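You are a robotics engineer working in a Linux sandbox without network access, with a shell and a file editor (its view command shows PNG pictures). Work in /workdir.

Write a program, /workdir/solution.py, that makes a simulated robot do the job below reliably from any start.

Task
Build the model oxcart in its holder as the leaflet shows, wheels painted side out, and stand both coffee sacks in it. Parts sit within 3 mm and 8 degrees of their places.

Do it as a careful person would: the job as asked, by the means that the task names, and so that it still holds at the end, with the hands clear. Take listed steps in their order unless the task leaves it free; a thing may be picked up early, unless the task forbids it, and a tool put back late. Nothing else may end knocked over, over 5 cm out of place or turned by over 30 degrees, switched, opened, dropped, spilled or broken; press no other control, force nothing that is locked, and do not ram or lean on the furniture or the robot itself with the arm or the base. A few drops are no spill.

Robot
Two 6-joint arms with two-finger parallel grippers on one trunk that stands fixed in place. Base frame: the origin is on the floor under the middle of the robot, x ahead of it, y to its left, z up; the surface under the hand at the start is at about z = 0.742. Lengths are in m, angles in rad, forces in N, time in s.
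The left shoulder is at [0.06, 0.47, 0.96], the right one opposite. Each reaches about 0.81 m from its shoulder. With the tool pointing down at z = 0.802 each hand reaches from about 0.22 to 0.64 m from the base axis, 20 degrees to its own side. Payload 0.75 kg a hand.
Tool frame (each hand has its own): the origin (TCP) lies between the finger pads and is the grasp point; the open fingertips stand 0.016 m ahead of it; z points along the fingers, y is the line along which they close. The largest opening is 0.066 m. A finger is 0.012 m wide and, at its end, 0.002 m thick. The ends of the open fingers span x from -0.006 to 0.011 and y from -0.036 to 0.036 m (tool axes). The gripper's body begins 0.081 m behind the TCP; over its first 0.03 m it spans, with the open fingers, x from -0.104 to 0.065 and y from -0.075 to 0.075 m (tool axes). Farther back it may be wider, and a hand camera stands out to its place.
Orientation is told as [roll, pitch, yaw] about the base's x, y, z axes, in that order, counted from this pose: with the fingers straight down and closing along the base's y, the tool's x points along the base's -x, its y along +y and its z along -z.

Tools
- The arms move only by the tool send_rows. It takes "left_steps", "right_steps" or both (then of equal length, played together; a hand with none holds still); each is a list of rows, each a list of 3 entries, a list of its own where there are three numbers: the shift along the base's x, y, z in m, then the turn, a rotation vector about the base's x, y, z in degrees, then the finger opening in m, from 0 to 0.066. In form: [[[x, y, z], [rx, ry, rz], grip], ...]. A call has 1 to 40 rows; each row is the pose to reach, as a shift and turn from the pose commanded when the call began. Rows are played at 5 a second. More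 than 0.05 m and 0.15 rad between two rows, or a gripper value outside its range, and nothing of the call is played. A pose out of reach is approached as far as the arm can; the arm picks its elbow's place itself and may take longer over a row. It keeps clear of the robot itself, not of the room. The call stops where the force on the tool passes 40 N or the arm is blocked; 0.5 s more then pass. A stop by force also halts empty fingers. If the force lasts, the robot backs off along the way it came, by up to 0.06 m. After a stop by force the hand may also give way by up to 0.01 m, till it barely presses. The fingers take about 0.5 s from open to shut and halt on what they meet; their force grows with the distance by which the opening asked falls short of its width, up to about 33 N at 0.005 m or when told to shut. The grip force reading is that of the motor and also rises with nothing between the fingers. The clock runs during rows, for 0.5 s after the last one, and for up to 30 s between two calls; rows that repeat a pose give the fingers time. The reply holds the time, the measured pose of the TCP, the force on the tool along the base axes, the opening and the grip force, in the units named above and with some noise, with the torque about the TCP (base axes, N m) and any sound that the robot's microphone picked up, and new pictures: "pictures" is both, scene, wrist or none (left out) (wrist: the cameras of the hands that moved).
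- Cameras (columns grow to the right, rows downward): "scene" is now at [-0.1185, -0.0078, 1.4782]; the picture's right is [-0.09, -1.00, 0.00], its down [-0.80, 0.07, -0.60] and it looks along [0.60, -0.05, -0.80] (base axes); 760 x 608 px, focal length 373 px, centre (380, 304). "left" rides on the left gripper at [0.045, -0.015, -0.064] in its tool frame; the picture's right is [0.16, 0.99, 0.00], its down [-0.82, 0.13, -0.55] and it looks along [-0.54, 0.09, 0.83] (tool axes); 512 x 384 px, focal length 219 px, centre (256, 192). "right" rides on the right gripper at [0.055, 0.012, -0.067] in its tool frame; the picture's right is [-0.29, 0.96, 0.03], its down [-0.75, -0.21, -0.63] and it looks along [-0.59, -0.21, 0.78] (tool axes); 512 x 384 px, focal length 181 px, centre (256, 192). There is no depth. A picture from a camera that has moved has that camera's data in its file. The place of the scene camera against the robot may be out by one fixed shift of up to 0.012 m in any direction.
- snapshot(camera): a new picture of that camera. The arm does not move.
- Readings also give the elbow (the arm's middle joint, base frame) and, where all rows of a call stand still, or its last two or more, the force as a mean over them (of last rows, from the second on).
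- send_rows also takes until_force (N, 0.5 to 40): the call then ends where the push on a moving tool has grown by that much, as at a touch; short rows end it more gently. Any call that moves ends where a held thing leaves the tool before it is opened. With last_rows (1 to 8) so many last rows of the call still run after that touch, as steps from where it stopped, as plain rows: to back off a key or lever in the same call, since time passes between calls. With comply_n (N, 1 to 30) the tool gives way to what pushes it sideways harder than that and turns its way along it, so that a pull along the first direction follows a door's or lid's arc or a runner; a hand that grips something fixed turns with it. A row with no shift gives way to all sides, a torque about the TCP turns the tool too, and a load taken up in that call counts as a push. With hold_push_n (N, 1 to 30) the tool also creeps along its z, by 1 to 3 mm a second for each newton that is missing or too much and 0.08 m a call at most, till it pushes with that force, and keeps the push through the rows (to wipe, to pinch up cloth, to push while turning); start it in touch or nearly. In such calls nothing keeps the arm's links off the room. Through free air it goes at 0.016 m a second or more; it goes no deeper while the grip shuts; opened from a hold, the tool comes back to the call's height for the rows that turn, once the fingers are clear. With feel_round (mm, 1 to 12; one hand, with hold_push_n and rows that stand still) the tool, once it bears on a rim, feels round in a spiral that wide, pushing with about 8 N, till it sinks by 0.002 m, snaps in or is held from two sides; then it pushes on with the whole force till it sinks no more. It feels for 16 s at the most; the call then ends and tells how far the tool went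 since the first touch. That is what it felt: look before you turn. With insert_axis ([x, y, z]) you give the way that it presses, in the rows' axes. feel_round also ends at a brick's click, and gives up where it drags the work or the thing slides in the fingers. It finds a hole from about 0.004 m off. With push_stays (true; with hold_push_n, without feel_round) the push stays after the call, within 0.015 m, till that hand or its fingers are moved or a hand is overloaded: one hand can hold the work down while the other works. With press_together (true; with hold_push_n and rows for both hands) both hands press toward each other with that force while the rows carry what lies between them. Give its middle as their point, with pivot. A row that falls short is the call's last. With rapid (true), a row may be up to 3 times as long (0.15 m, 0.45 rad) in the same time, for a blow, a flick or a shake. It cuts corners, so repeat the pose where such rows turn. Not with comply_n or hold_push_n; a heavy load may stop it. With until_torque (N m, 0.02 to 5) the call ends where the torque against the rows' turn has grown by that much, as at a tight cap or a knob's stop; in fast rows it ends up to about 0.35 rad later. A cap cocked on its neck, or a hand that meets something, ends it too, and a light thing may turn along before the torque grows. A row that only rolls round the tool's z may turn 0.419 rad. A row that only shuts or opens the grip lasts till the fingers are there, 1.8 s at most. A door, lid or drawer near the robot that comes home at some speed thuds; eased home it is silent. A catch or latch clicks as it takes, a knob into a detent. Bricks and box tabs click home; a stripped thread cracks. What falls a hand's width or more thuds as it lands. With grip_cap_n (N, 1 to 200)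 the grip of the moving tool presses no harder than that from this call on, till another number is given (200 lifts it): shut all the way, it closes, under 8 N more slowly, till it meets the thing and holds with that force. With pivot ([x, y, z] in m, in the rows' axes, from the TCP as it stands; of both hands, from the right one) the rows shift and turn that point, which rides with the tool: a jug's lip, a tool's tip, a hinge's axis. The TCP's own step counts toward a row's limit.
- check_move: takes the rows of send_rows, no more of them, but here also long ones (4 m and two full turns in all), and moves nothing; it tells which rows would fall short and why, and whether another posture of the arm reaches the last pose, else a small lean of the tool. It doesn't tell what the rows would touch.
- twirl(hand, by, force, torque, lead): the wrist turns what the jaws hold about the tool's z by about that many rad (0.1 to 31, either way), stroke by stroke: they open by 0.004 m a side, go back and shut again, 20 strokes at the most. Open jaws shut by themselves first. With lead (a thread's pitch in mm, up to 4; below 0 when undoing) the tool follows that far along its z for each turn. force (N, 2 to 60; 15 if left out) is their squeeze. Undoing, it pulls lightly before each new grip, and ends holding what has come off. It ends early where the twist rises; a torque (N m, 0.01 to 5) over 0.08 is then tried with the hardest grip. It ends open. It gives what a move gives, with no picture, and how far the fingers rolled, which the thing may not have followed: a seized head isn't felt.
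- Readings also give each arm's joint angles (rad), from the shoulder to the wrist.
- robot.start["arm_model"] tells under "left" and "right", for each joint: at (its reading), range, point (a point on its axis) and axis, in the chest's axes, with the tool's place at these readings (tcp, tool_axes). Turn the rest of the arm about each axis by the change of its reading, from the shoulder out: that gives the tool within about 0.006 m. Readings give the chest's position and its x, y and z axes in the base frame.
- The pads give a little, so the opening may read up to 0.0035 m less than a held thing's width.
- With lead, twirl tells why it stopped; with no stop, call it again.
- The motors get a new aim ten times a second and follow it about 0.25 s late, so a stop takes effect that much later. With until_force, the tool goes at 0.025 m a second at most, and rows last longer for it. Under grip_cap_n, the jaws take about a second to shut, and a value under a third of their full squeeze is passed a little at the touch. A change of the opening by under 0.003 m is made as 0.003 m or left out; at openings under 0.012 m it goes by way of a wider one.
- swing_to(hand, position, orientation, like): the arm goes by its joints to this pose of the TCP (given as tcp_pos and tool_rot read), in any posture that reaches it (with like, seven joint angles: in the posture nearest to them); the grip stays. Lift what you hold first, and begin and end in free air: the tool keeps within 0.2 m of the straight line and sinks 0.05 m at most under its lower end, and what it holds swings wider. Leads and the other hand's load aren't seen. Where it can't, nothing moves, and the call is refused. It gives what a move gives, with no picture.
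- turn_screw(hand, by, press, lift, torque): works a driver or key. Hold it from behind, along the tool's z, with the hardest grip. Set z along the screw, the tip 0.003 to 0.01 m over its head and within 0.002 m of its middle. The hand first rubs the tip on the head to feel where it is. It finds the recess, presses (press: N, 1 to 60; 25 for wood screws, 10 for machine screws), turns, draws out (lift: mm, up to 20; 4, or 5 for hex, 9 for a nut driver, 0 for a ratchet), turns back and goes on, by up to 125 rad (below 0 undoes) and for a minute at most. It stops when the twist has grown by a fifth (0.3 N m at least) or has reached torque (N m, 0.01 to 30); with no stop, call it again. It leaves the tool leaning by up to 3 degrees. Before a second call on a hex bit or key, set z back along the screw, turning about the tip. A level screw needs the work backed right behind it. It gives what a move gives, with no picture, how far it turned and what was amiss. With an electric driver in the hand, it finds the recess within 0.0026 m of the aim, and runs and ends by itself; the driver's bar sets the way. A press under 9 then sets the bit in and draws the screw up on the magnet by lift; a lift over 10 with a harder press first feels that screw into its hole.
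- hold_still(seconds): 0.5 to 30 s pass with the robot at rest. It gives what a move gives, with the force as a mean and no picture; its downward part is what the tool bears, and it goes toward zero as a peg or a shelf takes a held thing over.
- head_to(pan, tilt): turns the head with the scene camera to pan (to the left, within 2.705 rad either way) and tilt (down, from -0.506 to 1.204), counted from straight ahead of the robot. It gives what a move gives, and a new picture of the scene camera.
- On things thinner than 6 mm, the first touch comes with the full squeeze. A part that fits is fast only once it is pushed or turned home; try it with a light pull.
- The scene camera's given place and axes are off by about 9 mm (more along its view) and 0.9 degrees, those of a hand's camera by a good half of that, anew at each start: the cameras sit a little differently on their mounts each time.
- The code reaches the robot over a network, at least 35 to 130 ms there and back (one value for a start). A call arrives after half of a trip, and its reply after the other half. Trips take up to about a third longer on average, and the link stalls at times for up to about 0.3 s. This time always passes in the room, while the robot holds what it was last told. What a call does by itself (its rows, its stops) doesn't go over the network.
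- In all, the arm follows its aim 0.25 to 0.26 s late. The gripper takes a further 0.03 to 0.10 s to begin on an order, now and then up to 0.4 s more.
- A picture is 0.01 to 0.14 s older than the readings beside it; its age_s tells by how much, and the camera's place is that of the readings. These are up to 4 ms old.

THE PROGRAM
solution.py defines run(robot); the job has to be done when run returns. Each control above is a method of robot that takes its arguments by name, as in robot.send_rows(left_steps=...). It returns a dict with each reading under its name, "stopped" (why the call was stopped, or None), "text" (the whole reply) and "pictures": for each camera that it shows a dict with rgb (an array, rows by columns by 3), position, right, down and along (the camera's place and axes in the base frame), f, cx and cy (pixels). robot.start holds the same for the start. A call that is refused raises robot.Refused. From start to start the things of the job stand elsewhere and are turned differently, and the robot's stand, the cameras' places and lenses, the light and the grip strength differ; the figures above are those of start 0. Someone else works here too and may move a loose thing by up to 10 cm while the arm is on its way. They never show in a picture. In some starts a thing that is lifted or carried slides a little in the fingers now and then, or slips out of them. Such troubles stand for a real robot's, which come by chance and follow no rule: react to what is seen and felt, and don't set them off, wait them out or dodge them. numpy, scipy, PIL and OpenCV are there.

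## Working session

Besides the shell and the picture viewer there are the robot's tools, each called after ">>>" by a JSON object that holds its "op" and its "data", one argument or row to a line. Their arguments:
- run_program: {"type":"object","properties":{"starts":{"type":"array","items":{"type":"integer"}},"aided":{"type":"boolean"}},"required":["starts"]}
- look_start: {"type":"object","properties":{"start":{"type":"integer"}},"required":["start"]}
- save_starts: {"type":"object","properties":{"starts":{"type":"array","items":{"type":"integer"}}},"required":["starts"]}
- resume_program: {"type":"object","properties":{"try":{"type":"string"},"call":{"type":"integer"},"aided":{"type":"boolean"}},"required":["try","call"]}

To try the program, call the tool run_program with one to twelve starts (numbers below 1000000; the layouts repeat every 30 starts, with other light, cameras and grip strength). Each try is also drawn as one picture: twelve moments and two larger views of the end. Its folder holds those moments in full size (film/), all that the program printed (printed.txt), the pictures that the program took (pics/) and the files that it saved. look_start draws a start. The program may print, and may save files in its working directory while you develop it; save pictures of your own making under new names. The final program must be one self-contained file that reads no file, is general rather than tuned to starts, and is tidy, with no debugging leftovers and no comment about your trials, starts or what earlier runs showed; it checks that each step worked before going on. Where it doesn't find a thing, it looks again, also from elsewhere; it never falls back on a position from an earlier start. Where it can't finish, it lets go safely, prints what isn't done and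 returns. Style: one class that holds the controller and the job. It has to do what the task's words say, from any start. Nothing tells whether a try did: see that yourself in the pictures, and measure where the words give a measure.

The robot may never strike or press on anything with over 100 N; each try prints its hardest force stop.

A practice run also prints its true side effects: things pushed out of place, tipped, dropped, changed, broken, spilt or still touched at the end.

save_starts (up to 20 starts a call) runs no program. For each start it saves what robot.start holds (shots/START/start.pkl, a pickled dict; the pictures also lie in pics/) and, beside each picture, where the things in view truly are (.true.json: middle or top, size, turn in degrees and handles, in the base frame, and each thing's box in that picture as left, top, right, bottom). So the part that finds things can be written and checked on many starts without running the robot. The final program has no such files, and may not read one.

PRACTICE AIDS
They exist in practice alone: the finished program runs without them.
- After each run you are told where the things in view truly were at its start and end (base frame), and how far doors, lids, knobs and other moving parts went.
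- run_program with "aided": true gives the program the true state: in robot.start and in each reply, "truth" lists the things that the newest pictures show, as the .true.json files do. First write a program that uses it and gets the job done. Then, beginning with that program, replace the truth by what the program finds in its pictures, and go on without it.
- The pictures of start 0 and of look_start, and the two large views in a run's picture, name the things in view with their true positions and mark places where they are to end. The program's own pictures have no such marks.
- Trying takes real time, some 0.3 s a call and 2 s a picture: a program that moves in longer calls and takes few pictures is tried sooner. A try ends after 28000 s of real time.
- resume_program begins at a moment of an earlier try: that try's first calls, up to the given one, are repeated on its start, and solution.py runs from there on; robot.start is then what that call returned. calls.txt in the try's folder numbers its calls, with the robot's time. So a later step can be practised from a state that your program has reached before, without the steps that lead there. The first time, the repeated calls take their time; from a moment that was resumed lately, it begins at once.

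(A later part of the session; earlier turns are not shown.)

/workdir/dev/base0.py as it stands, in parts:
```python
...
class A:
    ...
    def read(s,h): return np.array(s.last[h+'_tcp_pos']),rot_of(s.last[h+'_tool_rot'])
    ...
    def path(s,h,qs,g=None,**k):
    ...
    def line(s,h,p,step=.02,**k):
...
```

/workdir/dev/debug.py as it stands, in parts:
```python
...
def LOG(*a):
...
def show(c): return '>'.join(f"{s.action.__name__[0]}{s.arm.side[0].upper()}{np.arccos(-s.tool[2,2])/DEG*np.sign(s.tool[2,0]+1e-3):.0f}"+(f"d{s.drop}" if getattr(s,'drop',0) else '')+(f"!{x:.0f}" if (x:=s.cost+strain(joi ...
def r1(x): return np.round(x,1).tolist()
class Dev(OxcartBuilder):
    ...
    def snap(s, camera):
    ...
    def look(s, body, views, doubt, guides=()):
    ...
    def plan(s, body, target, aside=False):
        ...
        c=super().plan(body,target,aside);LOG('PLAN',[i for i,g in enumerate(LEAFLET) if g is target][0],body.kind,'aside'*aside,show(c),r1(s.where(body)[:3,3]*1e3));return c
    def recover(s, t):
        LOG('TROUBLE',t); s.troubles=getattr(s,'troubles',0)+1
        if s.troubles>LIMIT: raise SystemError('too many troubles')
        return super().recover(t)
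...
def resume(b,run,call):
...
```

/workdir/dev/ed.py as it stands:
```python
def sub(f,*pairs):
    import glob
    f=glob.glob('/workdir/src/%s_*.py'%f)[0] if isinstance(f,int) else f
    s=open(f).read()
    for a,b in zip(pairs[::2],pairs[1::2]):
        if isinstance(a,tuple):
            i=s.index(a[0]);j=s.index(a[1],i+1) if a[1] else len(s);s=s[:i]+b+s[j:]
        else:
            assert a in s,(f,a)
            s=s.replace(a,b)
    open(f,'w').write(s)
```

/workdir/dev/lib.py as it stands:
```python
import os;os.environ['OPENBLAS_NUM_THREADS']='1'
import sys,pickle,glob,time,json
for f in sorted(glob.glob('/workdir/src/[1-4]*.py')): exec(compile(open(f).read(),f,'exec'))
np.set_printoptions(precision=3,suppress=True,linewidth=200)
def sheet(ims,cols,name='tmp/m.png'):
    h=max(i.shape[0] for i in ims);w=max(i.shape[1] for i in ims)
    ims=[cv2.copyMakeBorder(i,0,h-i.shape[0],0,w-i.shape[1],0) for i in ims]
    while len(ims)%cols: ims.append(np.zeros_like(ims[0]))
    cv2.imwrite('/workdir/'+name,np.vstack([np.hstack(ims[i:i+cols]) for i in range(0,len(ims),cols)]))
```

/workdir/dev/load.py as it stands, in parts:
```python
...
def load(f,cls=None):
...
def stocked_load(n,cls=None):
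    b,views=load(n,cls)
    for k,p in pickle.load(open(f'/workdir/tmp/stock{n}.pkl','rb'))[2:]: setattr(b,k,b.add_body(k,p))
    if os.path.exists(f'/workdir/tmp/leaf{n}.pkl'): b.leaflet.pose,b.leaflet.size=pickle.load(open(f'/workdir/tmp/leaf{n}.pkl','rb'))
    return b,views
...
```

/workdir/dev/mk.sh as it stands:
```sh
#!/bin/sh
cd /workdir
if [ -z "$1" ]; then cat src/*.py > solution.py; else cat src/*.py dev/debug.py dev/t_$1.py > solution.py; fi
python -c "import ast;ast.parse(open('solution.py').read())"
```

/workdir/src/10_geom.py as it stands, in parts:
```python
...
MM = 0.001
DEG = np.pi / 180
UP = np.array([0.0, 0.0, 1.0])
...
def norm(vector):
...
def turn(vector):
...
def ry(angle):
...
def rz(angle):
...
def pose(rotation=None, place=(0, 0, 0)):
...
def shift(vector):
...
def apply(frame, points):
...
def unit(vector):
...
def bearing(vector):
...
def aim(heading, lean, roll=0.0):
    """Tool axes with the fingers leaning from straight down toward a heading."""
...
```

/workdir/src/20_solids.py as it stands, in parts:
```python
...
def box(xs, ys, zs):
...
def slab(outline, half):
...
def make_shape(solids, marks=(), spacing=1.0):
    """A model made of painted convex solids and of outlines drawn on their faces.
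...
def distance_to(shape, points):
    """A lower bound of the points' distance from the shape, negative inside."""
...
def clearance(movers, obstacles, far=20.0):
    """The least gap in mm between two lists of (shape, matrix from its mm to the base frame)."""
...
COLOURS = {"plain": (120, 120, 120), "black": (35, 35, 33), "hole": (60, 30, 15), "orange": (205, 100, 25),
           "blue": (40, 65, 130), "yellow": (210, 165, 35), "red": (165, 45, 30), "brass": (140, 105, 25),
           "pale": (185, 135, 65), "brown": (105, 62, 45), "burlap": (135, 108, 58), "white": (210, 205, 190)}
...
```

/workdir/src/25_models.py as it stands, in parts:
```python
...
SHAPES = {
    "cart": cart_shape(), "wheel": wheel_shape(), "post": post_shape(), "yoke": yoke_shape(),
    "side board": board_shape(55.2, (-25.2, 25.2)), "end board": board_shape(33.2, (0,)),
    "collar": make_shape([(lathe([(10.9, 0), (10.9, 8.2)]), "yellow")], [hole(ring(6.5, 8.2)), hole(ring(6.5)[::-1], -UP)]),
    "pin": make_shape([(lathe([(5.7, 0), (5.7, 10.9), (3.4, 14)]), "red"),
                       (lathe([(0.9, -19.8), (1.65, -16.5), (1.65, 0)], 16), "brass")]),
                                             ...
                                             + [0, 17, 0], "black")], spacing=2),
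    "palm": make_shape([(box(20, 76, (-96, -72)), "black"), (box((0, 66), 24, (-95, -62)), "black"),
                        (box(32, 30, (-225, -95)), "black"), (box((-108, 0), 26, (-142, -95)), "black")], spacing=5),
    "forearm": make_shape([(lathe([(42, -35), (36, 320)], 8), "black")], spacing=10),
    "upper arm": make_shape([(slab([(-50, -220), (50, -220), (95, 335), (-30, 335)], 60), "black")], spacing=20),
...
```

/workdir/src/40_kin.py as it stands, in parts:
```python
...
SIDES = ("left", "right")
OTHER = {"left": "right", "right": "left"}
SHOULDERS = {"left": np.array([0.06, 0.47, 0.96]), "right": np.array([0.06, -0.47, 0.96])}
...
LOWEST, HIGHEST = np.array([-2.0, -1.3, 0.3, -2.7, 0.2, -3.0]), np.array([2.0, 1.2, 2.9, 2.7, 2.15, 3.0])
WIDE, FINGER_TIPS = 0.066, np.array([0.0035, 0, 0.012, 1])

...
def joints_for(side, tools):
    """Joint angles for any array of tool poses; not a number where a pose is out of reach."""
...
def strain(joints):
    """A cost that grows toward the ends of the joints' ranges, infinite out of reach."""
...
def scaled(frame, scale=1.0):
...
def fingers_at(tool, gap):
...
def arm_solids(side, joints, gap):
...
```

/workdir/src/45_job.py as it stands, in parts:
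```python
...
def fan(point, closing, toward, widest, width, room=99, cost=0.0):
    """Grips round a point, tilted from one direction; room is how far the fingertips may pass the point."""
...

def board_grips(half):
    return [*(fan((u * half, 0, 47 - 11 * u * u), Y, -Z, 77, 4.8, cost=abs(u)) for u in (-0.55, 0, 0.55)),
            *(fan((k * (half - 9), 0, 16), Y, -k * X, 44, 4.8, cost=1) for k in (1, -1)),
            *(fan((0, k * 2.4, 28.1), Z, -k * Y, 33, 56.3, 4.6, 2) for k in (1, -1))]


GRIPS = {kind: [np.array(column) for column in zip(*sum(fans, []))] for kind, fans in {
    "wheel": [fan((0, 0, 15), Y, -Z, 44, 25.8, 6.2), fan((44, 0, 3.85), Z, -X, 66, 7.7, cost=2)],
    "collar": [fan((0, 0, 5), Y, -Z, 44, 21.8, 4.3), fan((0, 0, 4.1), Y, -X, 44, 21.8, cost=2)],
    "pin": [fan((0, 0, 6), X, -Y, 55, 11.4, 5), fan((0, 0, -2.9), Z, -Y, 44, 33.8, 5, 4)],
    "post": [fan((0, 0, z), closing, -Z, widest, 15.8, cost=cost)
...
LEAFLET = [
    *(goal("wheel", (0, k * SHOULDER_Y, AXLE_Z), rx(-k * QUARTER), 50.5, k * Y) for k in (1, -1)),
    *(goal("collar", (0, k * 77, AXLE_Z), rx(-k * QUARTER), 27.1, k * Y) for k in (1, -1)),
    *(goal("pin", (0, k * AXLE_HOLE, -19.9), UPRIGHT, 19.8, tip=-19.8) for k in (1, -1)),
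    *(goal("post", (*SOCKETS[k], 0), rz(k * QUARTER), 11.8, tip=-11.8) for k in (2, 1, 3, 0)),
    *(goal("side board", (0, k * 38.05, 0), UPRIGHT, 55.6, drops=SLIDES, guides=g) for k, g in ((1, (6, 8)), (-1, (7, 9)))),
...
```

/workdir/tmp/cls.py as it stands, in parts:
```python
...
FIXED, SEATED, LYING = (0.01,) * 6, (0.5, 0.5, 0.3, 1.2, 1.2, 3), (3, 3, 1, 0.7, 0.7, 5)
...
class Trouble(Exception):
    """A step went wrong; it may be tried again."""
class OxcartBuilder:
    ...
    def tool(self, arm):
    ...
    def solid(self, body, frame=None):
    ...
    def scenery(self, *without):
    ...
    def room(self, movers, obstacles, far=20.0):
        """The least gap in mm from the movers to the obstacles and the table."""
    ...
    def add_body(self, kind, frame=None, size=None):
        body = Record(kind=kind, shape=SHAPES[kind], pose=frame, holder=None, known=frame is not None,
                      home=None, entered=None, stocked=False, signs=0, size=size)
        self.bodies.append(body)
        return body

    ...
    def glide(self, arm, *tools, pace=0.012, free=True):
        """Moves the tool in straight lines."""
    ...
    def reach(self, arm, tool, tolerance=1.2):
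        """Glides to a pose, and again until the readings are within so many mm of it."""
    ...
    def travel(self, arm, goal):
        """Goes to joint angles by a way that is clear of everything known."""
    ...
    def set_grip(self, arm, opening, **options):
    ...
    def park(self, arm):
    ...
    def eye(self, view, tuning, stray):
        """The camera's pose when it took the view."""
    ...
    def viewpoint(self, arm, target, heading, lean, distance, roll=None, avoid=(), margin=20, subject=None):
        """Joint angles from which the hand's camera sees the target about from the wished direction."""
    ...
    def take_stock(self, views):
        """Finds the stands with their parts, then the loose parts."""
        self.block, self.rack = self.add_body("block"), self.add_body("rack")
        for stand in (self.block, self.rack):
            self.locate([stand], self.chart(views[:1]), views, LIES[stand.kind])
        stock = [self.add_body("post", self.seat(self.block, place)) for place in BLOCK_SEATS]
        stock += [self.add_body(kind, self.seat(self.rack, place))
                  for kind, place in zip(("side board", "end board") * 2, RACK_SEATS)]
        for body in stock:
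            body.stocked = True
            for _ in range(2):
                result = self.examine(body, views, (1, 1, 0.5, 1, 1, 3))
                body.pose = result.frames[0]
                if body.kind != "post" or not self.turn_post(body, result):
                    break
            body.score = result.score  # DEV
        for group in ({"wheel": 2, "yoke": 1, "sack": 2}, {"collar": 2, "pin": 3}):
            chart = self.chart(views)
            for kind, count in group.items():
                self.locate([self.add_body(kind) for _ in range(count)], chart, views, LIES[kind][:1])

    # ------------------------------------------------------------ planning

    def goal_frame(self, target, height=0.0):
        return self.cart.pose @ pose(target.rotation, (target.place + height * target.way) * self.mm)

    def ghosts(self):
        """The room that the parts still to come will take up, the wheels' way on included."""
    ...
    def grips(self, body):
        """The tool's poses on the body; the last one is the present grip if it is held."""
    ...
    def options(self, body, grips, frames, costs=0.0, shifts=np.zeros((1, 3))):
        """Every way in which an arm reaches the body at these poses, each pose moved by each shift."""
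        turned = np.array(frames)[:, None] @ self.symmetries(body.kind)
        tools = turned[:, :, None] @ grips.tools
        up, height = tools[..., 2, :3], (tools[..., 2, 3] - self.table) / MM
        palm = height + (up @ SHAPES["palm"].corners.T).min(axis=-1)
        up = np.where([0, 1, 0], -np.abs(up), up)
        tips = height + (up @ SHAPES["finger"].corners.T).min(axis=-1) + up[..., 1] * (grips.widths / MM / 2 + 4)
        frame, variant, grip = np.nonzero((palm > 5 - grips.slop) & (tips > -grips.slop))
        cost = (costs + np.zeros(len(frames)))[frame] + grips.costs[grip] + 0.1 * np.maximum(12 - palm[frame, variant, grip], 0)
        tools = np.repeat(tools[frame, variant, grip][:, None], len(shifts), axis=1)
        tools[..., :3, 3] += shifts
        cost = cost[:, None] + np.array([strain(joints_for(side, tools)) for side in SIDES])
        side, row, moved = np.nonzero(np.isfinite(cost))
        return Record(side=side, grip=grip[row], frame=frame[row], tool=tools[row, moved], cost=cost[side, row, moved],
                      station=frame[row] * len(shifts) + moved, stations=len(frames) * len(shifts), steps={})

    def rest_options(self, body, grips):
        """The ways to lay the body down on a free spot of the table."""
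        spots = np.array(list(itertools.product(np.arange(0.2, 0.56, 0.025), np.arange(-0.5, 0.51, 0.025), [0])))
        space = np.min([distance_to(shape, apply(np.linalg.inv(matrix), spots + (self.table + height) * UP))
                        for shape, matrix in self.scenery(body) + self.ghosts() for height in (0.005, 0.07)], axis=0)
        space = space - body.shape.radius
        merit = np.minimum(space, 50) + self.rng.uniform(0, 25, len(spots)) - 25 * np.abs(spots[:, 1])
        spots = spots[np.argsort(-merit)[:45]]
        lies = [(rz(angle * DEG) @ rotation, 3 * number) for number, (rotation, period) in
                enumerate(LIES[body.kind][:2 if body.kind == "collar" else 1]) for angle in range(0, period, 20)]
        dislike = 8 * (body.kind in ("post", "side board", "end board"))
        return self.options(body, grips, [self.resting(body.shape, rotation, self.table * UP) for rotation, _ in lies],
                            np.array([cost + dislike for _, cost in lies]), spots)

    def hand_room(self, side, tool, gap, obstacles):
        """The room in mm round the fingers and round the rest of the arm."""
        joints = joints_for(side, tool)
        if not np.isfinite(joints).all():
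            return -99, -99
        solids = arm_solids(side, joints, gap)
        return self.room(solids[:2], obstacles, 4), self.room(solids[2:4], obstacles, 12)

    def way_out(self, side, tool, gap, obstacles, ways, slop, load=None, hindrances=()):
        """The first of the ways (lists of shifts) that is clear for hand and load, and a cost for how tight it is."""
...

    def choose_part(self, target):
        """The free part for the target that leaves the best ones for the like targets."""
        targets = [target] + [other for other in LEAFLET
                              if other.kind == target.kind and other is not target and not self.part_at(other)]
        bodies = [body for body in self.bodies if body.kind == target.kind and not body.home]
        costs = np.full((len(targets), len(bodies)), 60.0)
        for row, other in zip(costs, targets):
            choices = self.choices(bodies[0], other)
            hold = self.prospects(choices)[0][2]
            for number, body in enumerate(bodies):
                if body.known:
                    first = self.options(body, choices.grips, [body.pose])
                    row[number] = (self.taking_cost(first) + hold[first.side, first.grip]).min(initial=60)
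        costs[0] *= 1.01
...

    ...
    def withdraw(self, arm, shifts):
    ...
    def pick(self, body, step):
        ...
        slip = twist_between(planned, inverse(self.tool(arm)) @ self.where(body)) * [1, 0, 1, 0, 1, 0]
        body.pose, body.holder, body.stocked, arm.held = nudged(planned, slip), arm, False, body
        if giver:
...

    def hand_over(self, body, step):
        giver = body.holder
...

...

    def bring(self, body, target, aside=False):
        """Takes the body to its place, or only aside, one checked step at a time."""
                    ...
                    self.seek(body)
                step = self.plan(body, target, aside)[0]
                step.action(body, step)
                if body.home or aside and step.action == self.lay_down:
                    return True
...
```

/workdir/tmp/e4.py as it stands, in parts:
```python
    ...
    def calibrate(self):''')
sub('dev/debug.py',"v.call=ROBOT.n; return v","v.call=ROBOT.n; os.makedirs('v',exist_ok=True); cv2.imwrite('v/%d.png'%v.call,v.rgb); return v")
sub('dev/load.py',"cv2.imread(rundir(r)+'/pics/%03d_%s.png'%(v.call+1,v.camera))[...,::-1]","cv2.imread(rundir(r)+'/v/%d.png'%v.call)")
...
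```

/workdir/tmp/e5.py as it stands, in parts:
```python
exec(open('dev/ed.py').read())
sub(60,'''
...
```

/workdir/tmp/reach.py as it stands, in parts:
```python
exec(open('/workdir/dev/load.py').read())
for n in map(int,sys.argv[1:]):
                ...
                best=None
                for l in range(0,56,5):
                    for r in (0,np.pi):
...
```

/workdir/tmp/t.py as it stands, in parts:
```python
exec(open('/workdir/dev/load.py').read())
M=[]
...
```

View /workdir/tmp/m.png

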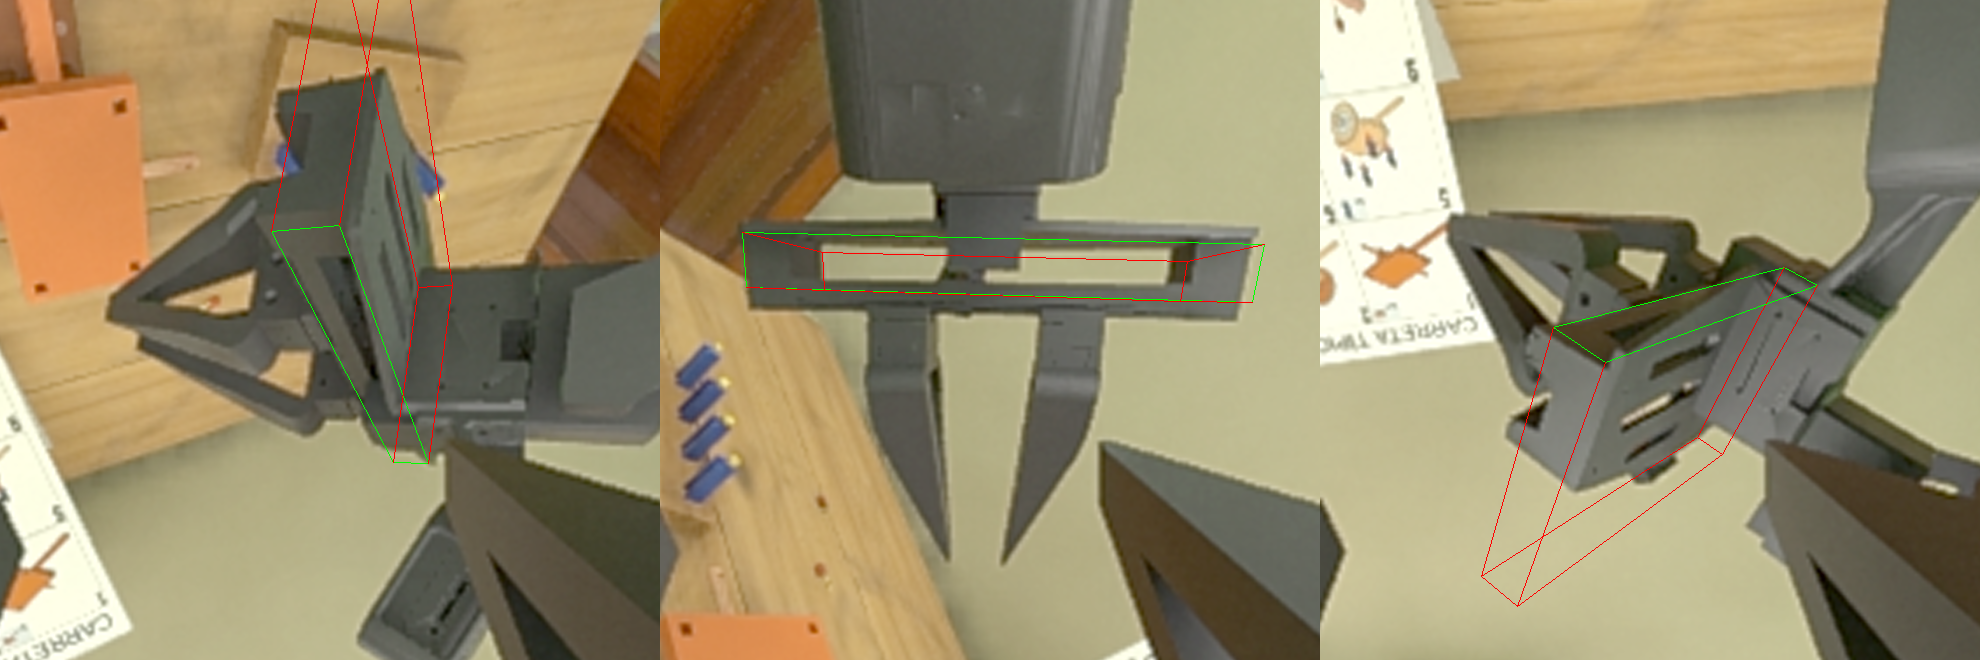

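```bash
cd /workdir && cat > dev/t_probe.py <<'EOF'
def test(b):
    resume(b,'014_start10',67)
    L,R=b.arms['left'],b.arms['right']
    b.add_body('base plate',np.eye(4),1)
    for x in b.bodies:
        if not hasattr(x,'size'): x.size=None
    top=apply(b.cart.pose,[-.01,0,0])
    for A,h,cases in ((L,-55,[(l,r) for l in (80,) for r in (0,20,40,60,90,120,-20,-40,-60,-90,-120)]+[(62,0),(100,0),(55,90),(50,170),(65,170),(85,170),(65,150)]),(R,55,[(80,0),(80,20),(80,-20),(62,0)])):
      b.set_grip(A,0.0)
      for lean,roll in cases:
        Rr=aim(h*DEG,lean*DEG,roll*DEG);C=SHAPES['palm'].corners*MM;C=C[C[:,2]>-.15];low=C[np.argmin(C@Rr[2])]*[1,.6,1]
        T=pose(Rr,top-Rr@low*[1,1,0]);z0=-(C@Rr[2]).min()+.03
        try:
            b.travel(A,joints_for(A.side,shift((z0+.01)*UP)@T));out=[]
            for z in np.arange(z0,z0-.09,-.007):
                b.glide(A,shift(z*UP)@T,free=False);e=b.tool(A)[2,3]-top[2];out.append((round(z*1e3),round(e*1e3)))
                if e-z>.007: break
            d=-b.tool(A)[2,:3]
            LOG(A.side[0],lean,roll,out[-3:],'dir',np.round(d,3).tolist(),'support',r1(e*1e3),'model',r1((C@d).max()*1e3))
            b.glide(A,shift((z0+.01)*UP)@T)
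        except Trouble as t: LOG(lean,roll,t)
      b.park(A)
EOF
dev/mk.sh probe
```

```text
(no output)
```

>>> {"op": "resume_program", "data": {
  "try": "014_start10",
  "call": 67,
  "aided": true
}}

```text
start 10: the program ran to its end; ended at 169 s after 8 calls; force stops 0; side effects: none; picture: runs/017_start10/film.png
truly, at the start (base frame, m): painted wheel middle [0.33, 0.141, 0.744], turned 3.0 degrees; painted wheel middle [0.343, -0.156, 0.744], turned 120.0 degrees; axle collar middle [0.592, -0.06, 0.736], turned -95.0 degrees; grooved post middle [0.548, 0.367, 0.783], turned 77.0 degrees; grooved post middle [0.537, 0.32, 0.783], turned 77.0 degrees; grooved post middle [0.525, 0.273, 0.783], turned 77.0 degrees; grooved post middle [0.514, 0.225, 0.783], turned 77.0 degrees; linchpin middle [0.723, 0.257, 0.738], turned 167.0 degrees; linchpin middle [0.234, 0.096, 0.738], turned 89.0 degrees; linchpin middle [0.676, 0.158, 0.738], turned -167.0 degrees; side board middle [0.485, -0.179, 0.767], turned -1.0 degrees; side board middle [0.483, -0.257, 0.767], turned -1.0 degrees; end board middle [0.484, -0.218, 0.767], turned 179.0 degrees; end board middle [0.483, -0.296, 0.767], turned 179.0 degrees; ox yoke middle [0.364, 0.383, 0.743], turned 97.0 degrees; little coffee sack middle [0.336, -0.333, 0.766], turned -130.0 degrees
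truly, at the end (base frame, m): painted wheel middle [0.33, 0.141, 0.744], turned 3.0 degrees; axle collar middle [0.568, 0.09, 0.736], turned 1.0 degrees; painted wheel middle [0.343, -0.156, 0.744], turned 120.0 degrees; axle collar middle [0.592, -0.06, 0.736], turned -95.0 degrees; grooved post middle [0.548, 0.367, 0.783], turned 77.0 degrees; grooved post middle [0.537, 0.32, 0.783], turned 77.0 degrees; grooved post middle [0.525, 0.273, 0.783], turned 77.0 degrees; grooved post middle [0.514, 0.225, 0.783], turned 77.0 degrees; linchpin middle [0.723, 0.257, 0.738], turned 167.0 degrees; linchpin middle [0.234, 0.096, 0.738], turned 89.0 degrees; linchpin middle [0.676, 0.158, 0.738], turned -167.0 degrees; side board middle [0.485, -0.179, 0.767], turned -1.0 degrees; side board middle [0.483, -0.257, 0.767], turned -1.0 degrees; end board middle [0.484, -0.218, 0.767], turned 179.0 degrees; end board middle [0.483, -0.296, 0.767], turned 179.0 degrees; ox yoke middle [0.364, 0.383, 0.743], turned 97.0 degrees
calls 75 clock 168 real 21 wait 20 cpu 1
```

```bash
cd /workdir && cat runs/017_start10/log.txt | cut -c1-220
```

```text
[68 139s]   gap 0.0 of 0.0
[68 139s] 80 0 out of reach
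[68 139s] 80 20 out of reach
[68 139s] 80 40 out of reach
[68 139s] 80 60 out of reach
[68 139s] 80 90 out of reach
[68 139s] 80 120 out of reach
[68 139s] 80 -20 out of reach
[68 139s] 80 -40 out of reach
[68 139s] 80 -60 out of reach
[68 139s] 80 -90 out of reach
[68 139s] 80 -120 out of reach
[68 139s] 62 0 out of reach
[68 139s] 100 0 out of reach
[69 145s] 55 90 out of reach
[69 145s] 50 170 out of reach
[69 145s] 65 170 out of reach
[69 145s] 85 170 out of reach
[73 159s] 65 150 out of reach
[75 168s]   gap 0.0 of 0.0
[75 168s] 80 0 out of reach
[75 168s] 80 20 out of reach
[75 168s] 80 -20 out of reach
[75 168s] 62 0 out of reach
```

```bash
cd /workdir && sed -i 's/(L,-55,/(L,-100,/; s/(R,55,/(R,100,/; s/\[-.01,0,0\]/[-.02,0,0]/' dev/t_probe.py && dev/mk.sh probe
```

```text
(no output)
```

>>> {"op": "resume_program", "data": {
  "try": "014_start10",
  "call": 67,
  "aided": true
}}

```text
start 10: the program ran to its end; ended at 452 s after 187 calls; force stops 0; side effects: none; picture: runs/018_start10/film.png
truly, at the start (base frame, m): painted wheel middle [0.33, 0.141, 0.744], turned 3.0 degrees; painted wheel middle [0.343, -0.156, 0.744], turned 120.0 degrees; axle collar middle [0.592, -0.06, 0.736], turned -95.0 degrees; grooved post middle [0.548, 0.367, 0.783], turned 77.0 degrees; grooved post middle [0.537, 0.32, 0.783], turned 77.0 degrees; grooved post middle [0.525, 0.273, 0.783], turned 77.0 degrees; grooved post middle [0.514, 0.225, 0.783], turned 77.0 degrees; linchpin middle [0.723, 0.257, 0.738], turned 167.0 degrees; linchpin middle [0.234, 0.096, 0.738], turned 89.0 degrees; linchpin middle [0.676, 0.158, 0.738], turned -167.0 degrees; side board middle [0.485, -0.179, 0.767], turned -1.0 degrees; side board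 middle [0.483, -0.257, 0.767], turned -1.0 degrees; end board middle [0.484, -0.218, 0.767], turned 179.0 degrees; end board middle [0.483, -0.296, 0.767], turned 179.0 degrees; ox yoke middle [0.364, 0.383, 0.743], turned 97.0 degrees; little coffee sack middle [0.336, -0.333, 0.766], turned -130.0 degrees
truly, at the end (base frame, m): painted wheel middle [0.33, 0.141, 0.744], turned 3.0 degrees; axle collar middle [0.568, 0.09, 0.736], turned 1.0 degrees; painted wheel middle [0.343, -0.156, 0.744], turned 120.0 degrees; axle collar middle [0.592, -0.06, 0.736], turned -95.0 degrees; grooved post middle [0.548, 0.367, 0.783], turned 77.0 degrees; grooved post middle [0.537, 0.32, 0.783], turned 77.0 degrees; grooved post middle [0.525, 0.273, 0.783], turned 77.0 degrees; grooved post middle [0.514, 0.225, 0.783], turned 77.0 degrees; linchpin middle [0.723, 0.257, 0.738], turned 167.0 degrees; linchpin middle [0.234, 0.096, 0.738], turned 89.0 degrees; linchpin middle [0.676, 0.158, 0.738], turned -167.0 degrees; side board middle [0.485, -0.179, 0.767], turned -1.0 degrees; side board middle [0.483, -0.257, 0.767], turned -1.0 degrees; end board middle [0.484, -0.218, 0.767], turned 179.0 degrees; end board middle [0.483, -0.296, 0.767], turned 179.0 degrees; ox yoke middle [0.364, 0.383, 0.743], turned 97.0 degrees
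calls 254 clock 452 real 232 wait 230 cpu 3
```

```bash
cd /workdir && cat runs/018_start10/log.txt | cut -c1-220
```

```text
[68 139s]   gap 0.0 of 0.0
[76 153s] l 80 0 [(56, 57), (49, 50), (42, 50)] dir [0.985, 0.006, 0.171] support 50.2 model 54.6
[86 168s] l 80 20 [(53, 54), (46, 50), (39, 51)] dir [0.925, -0.343, 0.163] support 50.7 model 59.1
[91 175s] 80 40 out of reach
[91 175s] 80 60 out of reach
[100 197s] l 80 90 [(64, 66), (57, 61), (50, 63)] dir [0.012, -0.987, 0.162] support 62.6 model 63.6
[109 210s] l 80 120 [(64, 64), (57, 60), (50, 60)] dir [-0.507, -0.846, 0.164] support 60.5 model 62.6
[120 232s] l 80 -20 [(46, 47), (39, 42), (32, 42)] dir [0.92, 0.356, 0.165] support 42.3 model 59.0
[130 246s] l 80 -40 [(49, 49), (42, 46), (35, 46)] dir [0.775, 0.61, 0.167] support 45.8 model 55.4
[139 259s] l 80 -60 [(64, 65), (57, 59), (50, 59)] dir [0.502, 0.848, 0.169] support 59.0 model 62.3
[148 272s] l 80 -90 [(64, 65), (57, 62), (50, 63)] dir [-0.0, 0.987, 0.16] support 63.1 model 63.5
[157 286s] l 80 -120 [(64, 65), (57, 59), (50, 60)] dir [-0.507, 0.846, 0.163] support 59.9 model 62.7
[167 303s] l 62 0 [(24, 24), (17, 18), (10, 19)] dir [0.884, 0.002, 0.467] support 19.2 model 29.5
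[176 317s] l 100 0 [(83, 84), (76, 79), (69, 79)] dir [0.983, 0.005, -0.182] support 78.9 model 82.3
[177 319s] 55 90 out of reach
[185 336s] l 50 170 [(26, 27), (19, 22), (12, 20)] dir [-0.759, -0.126, 0.638] support 20.3 model 24.7
[194 350s] l 65 170 [(62, 66), (55, 59), (48, 57)] dir [-0.897, -0.159, 0.413] support 56.9 model 61.8
[202 362s] l 85 170 [(111, 113), (104, 106), (97, 106)] dir [-0.982, -0.173, 0.075] support 106.3 model 103.4
[212 376s] l 65 150 [(51, 52), (44, 49), (37, 51)] dir [-0.786, -0.461, 0.412] support 50.6 model 57.8
[215 386s]   gap 0.0 of 0.0
[223 402s] r 80 0 [(56, 55), (49, 50), (42, 51)] dir [0.986, -0.006, 0.164] support 51.5 model 55.1
[233 416s] 80 20 out of reach
[242 429s] r 80 -20 [(53, 55), (46, 50), (39, 52)] dir [0.926, 0.34, 0.165] support 51.6 model 59.0
[252 443s] r 62 0 [(24, 26), (17, 19), (10, 20)] dir [0.886, 0.0, 0.463] support 20.3 model 29.8
```

```bash
cd /workdir && cat > tmp/e6.py <<'EOF'
exec(open('dev/ed.py').read())
sub(25,('    "palm": make_shape','    "forearm"'),'''    "palm": make_shape([(box(18, 76, (-99, -76)), "black"), (box((0, 66), 20, (-86, -81)), "black"),
                        (box(30, 30, (-225, -97)), "black"),
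                        (slab([(-105, -95), (-116, -128), (-70, -150), (0, -150), (0, -128)], 21), "black")], spacing=5),
''')
sub(45,'''def board_grips(half):''','''def askew(grips, axis, angle, width, cost):
    """The same grips turned either way about an axis; the closing fingers turn the part into line."""
    return [(point, pose(turn(k * angle * DEG * axis)) @ tool, width, own + cost) for point, tool, _, own in grips for k in (1, -1)]


def board_grips(half):''',
'''    "pin": [fan((0, 0, 6), X, -Y, 55, 11.4, 5), fan((0, 0, -2.9), Z, -Y, 44, 33.8, 5, 4)],''',
'''    "pin": [fan((0, 0, 6), X, -Y, 55, 11.4, 5), fan((0, 0, -2.9), Z, -Y, 55, 33.8, 5, 4),
            *(fan((0, 0, 6), ry(k * skew * DEG) @ X, -Y, 55, width, 5, skew / 8)
              for skew, width in ((15, 14), (30, 15.5), (45, 16.5), (60, 18)) for k in (1, -1))],''',
('def askew(','def board_grips'),'',
'''fan((0, 0, 5), Y, -Z, 44, 21.8, 4.3)''','''fan((0, 0, 5), Y, -Z, 55, 21.8, 4.3)''',
'''fan((0, 0, 15), Y, -Z, 44, 25.8, 6.2)''','''fan((0, 0, 15), Y, -Z, 55, 25.8, 6.2)''')
sub(70,'''        frame, variant, grip = np.nonzero((palm > 5 - grips.slop) & (tips > -grips.slop))''',
'''        floor = min(apply(self.solid(body, frames[0])[1], body.shape.corners)[:, 2].min() - self.table, 0) / MM
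        frame, variant, grip = np.nonzero((palm > floor + 4 - grips.slop) & (tips > floor - grips.slop))''',
'''return self.room(solids[:2], obstacles, 4), self.room''','''return clearance(solids[:2], obstacles, 4), self.room''',
'''        space = np.min([distance_to''','''        spots = spots[(spots[:, :2] @ self.tabletop[:, :2].T + self.tabletop[:, 2] < -body.shape.radius * MM).all(axis=1)]
        space = np.min([distance_to''')
sub(65,'''LIES[kind][:1])
''','''LIES[kind][:1])
        self.outline_table()

    def outline_table(self):
        """Notes the part of the table that is sure to be there: that between the things on it."""
        feet = np.vstack([apply(matrix, shape.corners) for shape, matrix in self.scenery()])
        self.tabletop = ConvexHull(feet[feet[:, 2] < self.table + 0.01, :2]).equations
''')
sub('dev/load.py',"    if os.path.exists(f'/workdir/tmp/leaf","    b.outline_table()\n    if os.path.exists(f'/workdir/tmp/leaf")
sub('tmp/reach.py',"range(0,56,5)","range(0,56,5)")
EOF
python tmp/e6.py; (python tmp/reach.py 0 1 2 6 8 10 11 > tmp/a.txt & python tmp/reach.py 12 13 20 22 23 24 25 > tmp/b.txt; wait); cat tmp/a.txt tmp/b.txt
```

```text
1 collar [0.571, -0.007] rel [117. -58.] axis -4 options 62
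    l -75:-12ca -60:-10ca -45:-11ca -30:-11ca -15:-11ca 
    r 15:-10ca 30:-11ca 45:-9ca 60:-2si 75:4si 
2 pin [0.612, 0.129] rel [98. 47.] axis -120 options 38
    l -75:-2ca -60:-6ca -45:-8ca -30:-10ca -15:-10ca 0:-10ca 15:-11ca 
8 yoke [0.539, -0.025] rel [98. 61.] axis 163 options 34
    l -75:7ca -60:1ca -45:-7ca -30:-10ca -15:-9ca 
    r 0:-11ca 15:-9ca 30:-3ca 45:-9ca 60:-10ca 75:-7ca 90:-10ca 
12 pin [0.685, 0.141] rel [183.  34.] axis -152 options 10
    l -60:2ca -45:-3ca -30:0ca -15:5ca 0:0ca 
20 collar [0.477, -0.039] rel [ 23. -55.] axis -9 options 248
    l -90:-11ca -75:-14ca -60:-14ca -45:-16ca -30:-12ca -15:-10ca 0:-17ca 
    r -30:-10ca -15:-9ca 0:-9ca 15:-10ca 30:-9ca 45:-6ca 60:2ca 75:1ca 90:-4ca 105:-6ca 120:-7ca 
22 collar [0.621, 0.036] rel [90. 51.] axis -4 options 20
    l -60:-4ca -45:-6ca -30:-9ca -15:-9ca 
23 collar [0.621, 0.035] rel [ 84. -58.] axis -3 options 20
    l -60:-18ca -45:-11ca -30:-12ca -15:-19ca 
23 pin [0.611, 0.001] rel [ 70. -92.] axis 150 options 12
    l -60:-14ca -45:-12ca -30:-13ca -15:-22ca 
    r 30:-12ca 45:-12ca 60:0ca 
25 collar [0.487, 0.037] rel [ 39. -63.] axis -3 options 226
    l -105:-12ca -90:-10ca -75:-10ca -60:-11ca -45:-11ca -30:-12ca -15:-10ca 0:-10ca 15:-7ca 
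    r 15:-10ca 30:-7ca 45:-4ca 60:-6ca 75:-8ca 90:-3ca 
```

```bash
cd /workdir && rm -f tmp/m.png; cat > tmp/rm.py <<'EOF'
exec(open('/workdir/dev/load.py').read())
cases=[(1,.571,-.007),(2,.612,.129),(8,.539,-.025),(12,.685,.141),(20,.477,-.039),(22,.621,.036),(23,.621,.035),(25,.487,.037)]
ims=[]
for n,px,py in cases[int(sys.argv[1])::2]:
    b,views=stocked_load(n);x=min(b.bodies,key=lambda x:norm(x.pose[:2,3]-[px,py]));obs=[b.solid(y) for y in b.bodies if y.kind not in('pin','collar') and y is not x]
    im=np.full((480,480,3),255,np.uint8);k=2400
    def P(p): return tuple(np.rint([240-(p[1]-py)*k,240-(p[0]-px)*k]).astype(int))
    for y in b.bodies:
        for pts,paint in y.shape.solids: cv2.polylines(im,[cv2.convexHull(np.array([P(p) for p in apply(b.solid(y)[1],pts)],np.int32))],True,COLOURS[paint][::-1],1)
    Rs=np.array([aim(h*DEG,l*DEG,r*DEG) for h in range(-180,180,10) for l in range(10,58,5) for r in range(0,360,20)])
    Rs=Rs[((SHAPES['palm'].corners-[3.5,0,17])@Rs[:,2].T).min(axis=0)>1];last=[]
    for dx,dy in itertools.product(range(-24,25,8),repeat=2):
        p=np.array([px+dx*MM,py+dy*MM,b.table+.004]);best=-9
        T=np.tile(np.eye(4),(len(Rs),1,1));T[:,:3,:3]=Rs;T[:,:3,3]=p-Rs@[.0035,0,.016]
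        for side in SIDES:
            q=joints_for(side,T);ok=np.flatnonzero(np.isfinite(q).all(axis=1))
            if not len(ok): continue
            pr=np.vstack([SHAPES['palm'].probes[::4],SHAPES['finger'].corners,SHAPES['finger'].corners*[1,-1,1]])*MM
            M=np.linalg.inv(b.solid(b.cart)[1])@T[ok];pts=pr@M[:,:3,:3].transpose(0,2,1)+M[:,None,:3,3]
            rough=(np.abs(pts-[0,0,-6.85])-[72,50,6.85]).max(axis=2).min(axis=1)
            ok=ok[rough>2];b.rng.shuffle(ok)
            for i in [j for j in last if j in ok]+list(ok[:150]):
                if best>=6: break
                c=clearance(arm_solids(side,q[i],0)[:4],obs,6)
                if c>best: best=c;bs=side;bi=i
        if best>0: last=[bi]+last[:10]
        cv2.circle(im,P(p),5 if best>=6 else 3 if best>=3 else 2,((0,160,0) if bs=='left' else (200,120,0)) if best>=3 else (0,0,255),-1)
    cv2.putText(im,str(n),(5,20),0,.7,(0,0,0),2);cv2.imwrite(f'tmp/rm{n}.png',im)
EOF
time (python tmp/rm.py 0 & python tmp/rm.py 1; wait); python -c "
exec(open('/workdir/dev/lib.py').read());sheet([cv2.imread(f'tmp/rm{n}.png') for n in (1,2,8,12,20,22,23,25)],4)"
```

```text
real	0m28.436s
user	0m44.232s
sys	0m0.251s
```

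View /workdir/tmp/m.png

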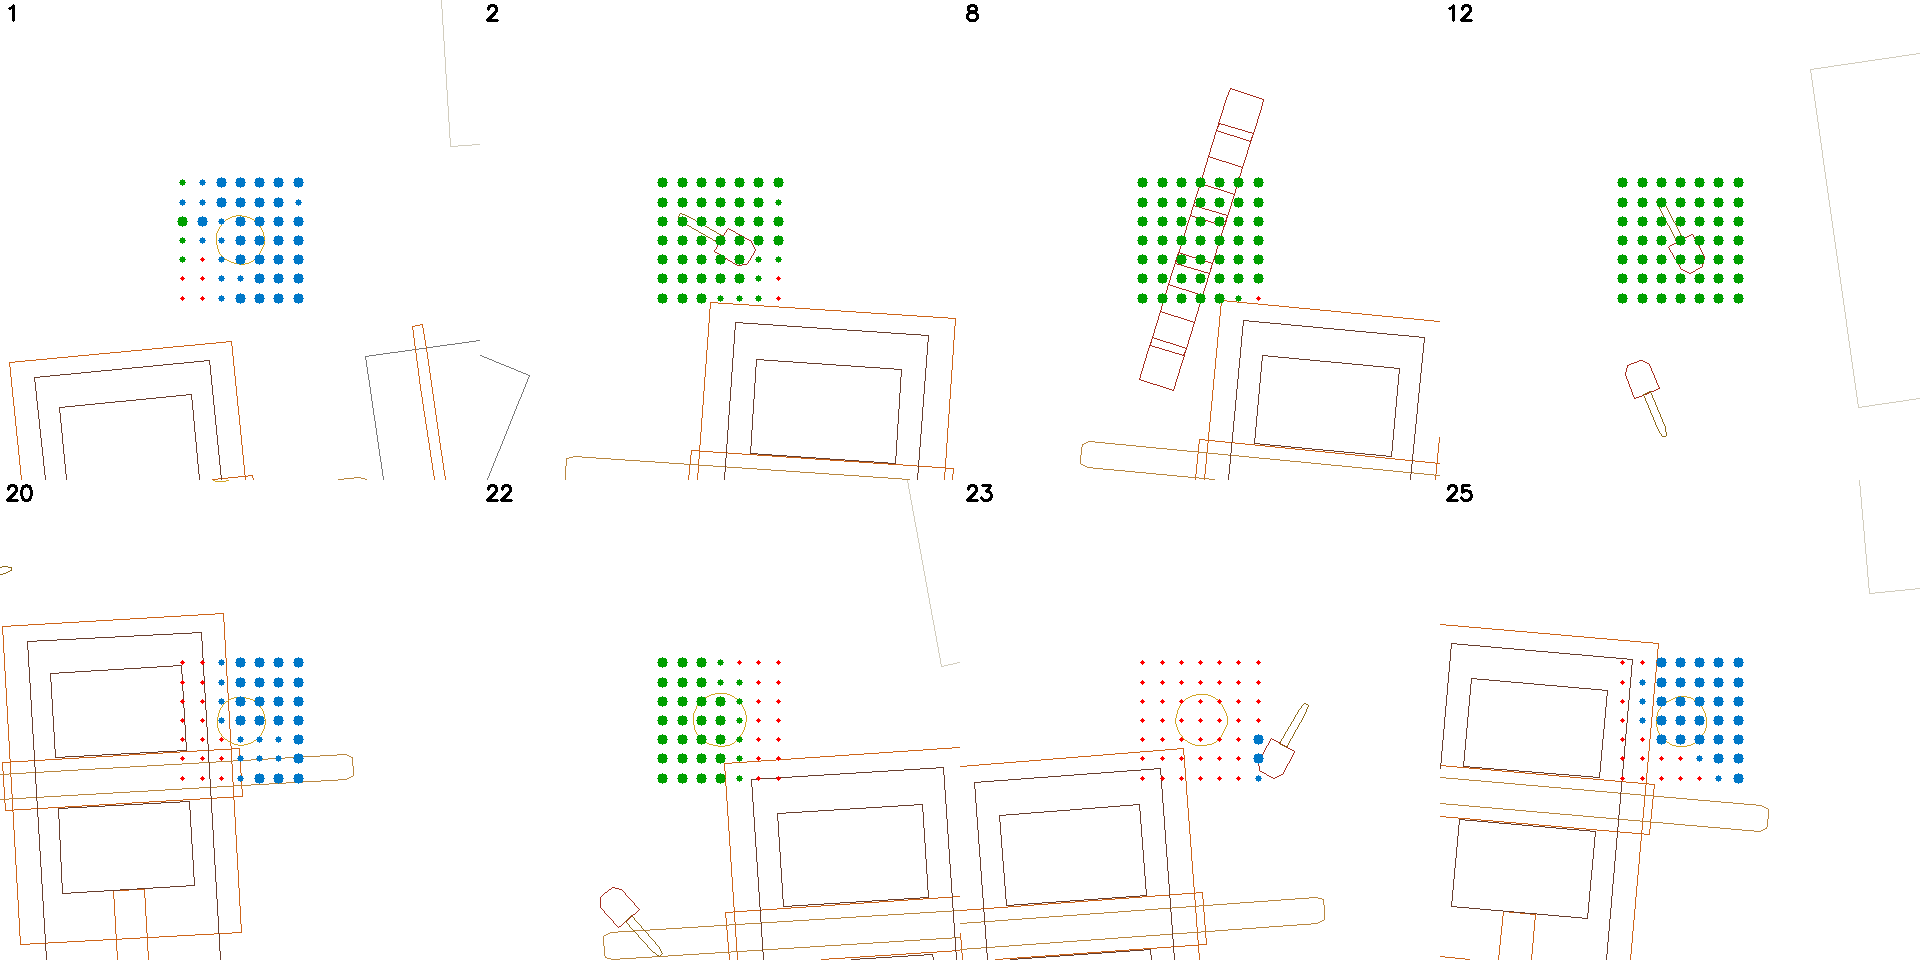

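```bash
cd /workdir && cat > tmp/e7.py <<'EOF'
exec(open('dev/ed.py').read())
sub(70,'''    def choose_part(self''','''    def touches(self, point, obstacles):
        """The arms and tool poses that bring the shut fingertips to a point with the most room."""
        angles = self.rng.uniform([-np.pi, 0, -np.pi], [np.pi, 1, np.pi], (20000, 3))
        tools = np.array([pose(aim(heading, lean ** 0.6, roll), point) for heading, lean, roll in angles]) @ shift(-FINGER_ENDS)
        probes = np.vstack([apply(matrix, shape.probes[::6]) for shape, matrix
                            in fingers_at(np.eye(4), 0) + [(SHAPES["palm"], scaled(np.eye(4)))]])
        tools, found = tools[(tools[:, 2, :3] @ probes.T).min(axis=1) + tools[:, 2, 3] > point[2] - 0.006], []
        for side in SIDES:
            cost = strain(joints_for(side, tools)) + 2 * np.maximum(-tools[:, 2, 0], 0)
            for index in np.flatnonzero(np.isfinite(cost))[:1500]:
                points = apply(np.linalg.solve(self.solid(self.cart)[1], tools[index]), probes[probes[:, 2] < 0])
                room = min(distance_to(self.cart.shape, points).min(), 12)
                found.append((cost[index] - room + 99 * (room < 2), side, index))
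        for _, side, index in sorted(found)[:400]:
            fingers, palm = self.hand_room(side, tools[index], 0, obstacles)
            if fingers > 1 and palm > 2.5:
                yield self.arms[side], tools[index]

    def plan_drag(self, body, strokes):
        """How the shut fingers can draw a body over the table by one of the strokes, the earlier the better."""
        carried = [other for other in self.bodies if other.stocked is body]
        solid, obstacles = self.solid(body), self.scenery(body)
        point = apply(solid[1], body.shape.core)
        point[2] = apply(solid[1], body.shape.corners)[:, 2].min() + (0.010 if body.shape.radius > 40 else 0.005)
        hooked = body.kind == "collar" and abs(body.pose[2, 2]) > 0.9
        others = self.scenery(body, *carried)
        touches = list(itertools.islice(self.touches(point, others), 60))
        for stroke in strokes:
            swept = [(body.shape, shift(u * stroke + 0.003 * UP) @ solid[1]) for u in np.linspace(0.2, 1, 5)]
            for arm, tool in touches if clearance(swept, others, 1) > 0 else ():
                while not hooked and clearance(fingers_at(tool, 0), [solid] + [self.solid(other) for other in carried], 4) < 3:
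                    tool = shift(-0.003 * unit(stroke)) @ tool
                back = -tool[:3, 2]
                empty, _ = self.way_out(arm.side, tool, 0, obstacles, [[0.008 * UP, 0.008 * UP + 0.03 * way]
                                                                       for way in (UP, back, unit(stroke))], 1.5)
                if empty and self.way_out(arm.side, tool, 0, others, [[stroke, *(stroke + empty)]], 1.5)[0]:
                    return Record(action=self.drag, arm=arm, tool=tool, frame=body.pose, stroke=stroke, empty=empty, cost=0)
        raise Trouble("no way to reach the " + body.kind)

    def strokes_into_the_open(self, body):
        """Shifts of a body over the table, first those that bring it nearer to an arm and clear of the rest."""
        strokes = np.array([rz(angle * DEG) @ [length, 0, 0] for length in (0.07, 0.045, 0.025) for angle in range(0, 360, 20)])
        ends = apply(self.solid(body)[1], body.shape.core) + np.r_[strokes, np.zeros((1, 3))]
        space = np.min([distance_to(shape, apply(np.linalg.inv(matrix), ends + height * UP))
                        for shape, matrix in self.scenery(body) for height in (0, 0.055, 0.07)], axis=0)
        far = np.min([norm((ends - shoulder)[:, :2]) for shoulder in SHOULDERS.values()], axis=0)
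        merit = np.minimum(space, 45) - 0.7 * np.maximum(far - 0.55, 0) / MM + self.rng.uniform(0, 6, len(ends))
        return [strokes[index] for index in np.argsort(-merit[:-1]) if merit[index] > merit[-1] - 6]

    def choose_part(self''')
sub(40,'WIDE, FINGER_TIPS = 0.066, np.array([0.0035, 0, 0.012, 1])','WIDE, FINGER_TIPS, FINGER_ENDS = 0.066, np.array([0.0035, 0, 0.012, 1]), np.array([0.0035, 0, 0.0168])')
sub(65,"            body.stocked = True\n","            body.stocked = self.block if body.kind == \"post\" else self.rack\n")
sub(50,"stocked=False","stocked=None")
sub(75,"arm, False, body","arm, None, body",
'''    def hand_over(self''','''    def drag(self, body, step):
        """Draws a body over the table with the shut fingertips."""
        arm, views = step.arm, []
        self.park(self.arms[OTHER[arm.side]])
        self.set_grip(arm, WIDE)
        for turned in (-30, 30):
            core = apply(self.solid(body)[1], body.shape.core)
            self.travel(arm, self.viewpoint(arm, core, bearing(step.tool[:, 2]) + turned * DEG, 35 * DEG, 0.18, subject=body))
            views.append(self.snap(arm.side))
        if not self.look(body, views, LYING):
            body.known = False
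            raise Trouble(f"the {body.kind} isn't where it was")
        self.set_grip(arm, 0)
        self.travel(arm, joints_for(arm.side, shift(step.empty[-1]) @ step.tool))
        self.look(body, views + [self.snap(arm.side)], LYING)
        tool = shift((body.pose - step.frame)[:3, 3]) @ step.tool
        self.reach(arm, shift(step.empty[0]) @ tool)
        self.glide(arm, tool, shift(step.stroke) @ tool, pace=0.003, free=False)
        for other in self.bodies:
            if other is body or other.stocked is body:
                other.pose = shift(step.stroke) @ other.pose
        self.withdraw(arm, step.empty)

    def hand_over(self''')
sub(80,('''                step = self.plan(body, target, aside)[0]''','''                if body.home or'''),
'''                step = self.next_step(body, target, aside)
                step.action(body, step)
                body.known = step.action != self.drag
''',
'''    def bring(self''','''    def next_step(self, body, target, aside):
        try:
            return self.plan(body, target, aside)[0]
        except Trouble:
            if body.holder or body.entered or body.stocked:
                raise
            return self.plan_drag(body, self.strokes_into_the_open(body))

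    def bring(self''')
sub('dev/debug.py','''    def recover(s, t):''','''    def plan_drag(s, body, strokes):
        c=super().plan_drag(body,strokes);LOG('DRAG',body.kind,show([c]),r1(body.pose[:3,3]*1e3),r1(c.stroke*1e3));print('(drag)',end='');return c
    def seek(s, body):
        try: return super().seek(body)
        finally: LOG('SEEK',body.kind,body.known,r1(body.pose[:3,3]*1e3),'z',r1(body.pose[:3,2]),[(round(float(r.score),2),r.count) for r in getattr(s,'tried',[])])
    def recover(s, t):''')
EOF
python tmp/e7.py; cat > tmp/dr.py <<'EOF'
exec(open('/workdir/dev/load.py').read())
cases=[(1,.571,-.007),(2,.612,.129),(8,.539,-.025),(12,.685,.141),(20,.477,-.039),(22,.621,.036),(23,.621,.035),(25,.487,.037),(23,.611,.001)]
for n,px,py in cases[int(sys.argv[1])::2]:
    b,views=stocked_load(n);x=min(b.bodies,key=lambda x:norm(x.pose[:2,3]-[px,py]));t=time.time()
    for k in range(4):
        try: b.plan(x,[g for g in LEAFLET if g.kind==x.kind][0],True);print(n,'planned',round(time.time()-t));break
        except Trouble: pass
        try: s=b.plan_drag(x,b.strokes_into_the_open(x));print(n,x.kind,s.arm.side,s.stroke*1e3,joints_for(s.arm.side,s.tool),np.arccos(-s.tool[2,2])/DEG,round(time.time()-t));x.pose=shift(s.stroke)@x.pose
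        except Trouble as e: print(n,e,round(time.time()-t));break
EOF
python tmp/dr.py 0 & python tmp/dr.py 1; wait
```

```text
1 collar right [ 22.5  -38.97   0.  ] [ 0.64  1.18  0.75  0.47  0.74 -2.83] 34.53192150114663 9
1 collar right [-12.5   21.65   0.  ] [ 0.7   1.14  0.79 -0.13  0.74 -2.33] 28.093144233001055 17
1 collar right [ 19.15 -16.07   0.  ] [0.7  1.13 0.81 0.02 0.66 0.84] 30.91955621631503 22
1 planned 32
8 yoke left [ 12.5  -21.65   0.  ] [-0.71  0.99  1.12 -0.65  0.47  2.79] 39.56009566132472 6
8 no way to reach the yoke 13
20 collar right [ 12.16 -68.94   0.  ] [0.64 1.15 0.74 0.46 1.25 1.87] 25.27810614707898 8
20 planned 10
23 no way to reach the collar 3
23 pin right [-19.15  16.07   0.  ] [ 0.6   1.19  0.82  0.7   0.39 -0.78] 49.18883227400031 9
23 no way to reach the pin 14
2 pin left [23.49 -8.55  0.  ] [-0.38  1.07  1.   -0.82  0.86  0.6 ] 39.92200130892276 12
2 pin left [12.5  21.65  0.  ] [-0.41  1.15  0.87 -0.93  0.8   2.42] 46.21175414087247 39
2 pin left [-22.5   38.97   0.  ] [-0.49  1.19  0.7  -0.31  0.71  1.64] 33.990507626870276 46
2 planned 50
12 pin left [-12.16  68.94   0.  ] [-0.44  1.19  0.71 -0.47  0.64 -2.88] 40.188236089139025 3
12 planned 5
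22 collar left [ 7.81 44.32  0.  ] [-0.63  1.15  0.79 -0.18  0.56  2.64] 37.2342627073041 15
22 planned 18
25 collar right [ 12.16 -68.94   0.  ] [ 0.71  1.18  0.75  0.67  0.94 -2.69] 36.6377266184574 11
25 planned 12
```

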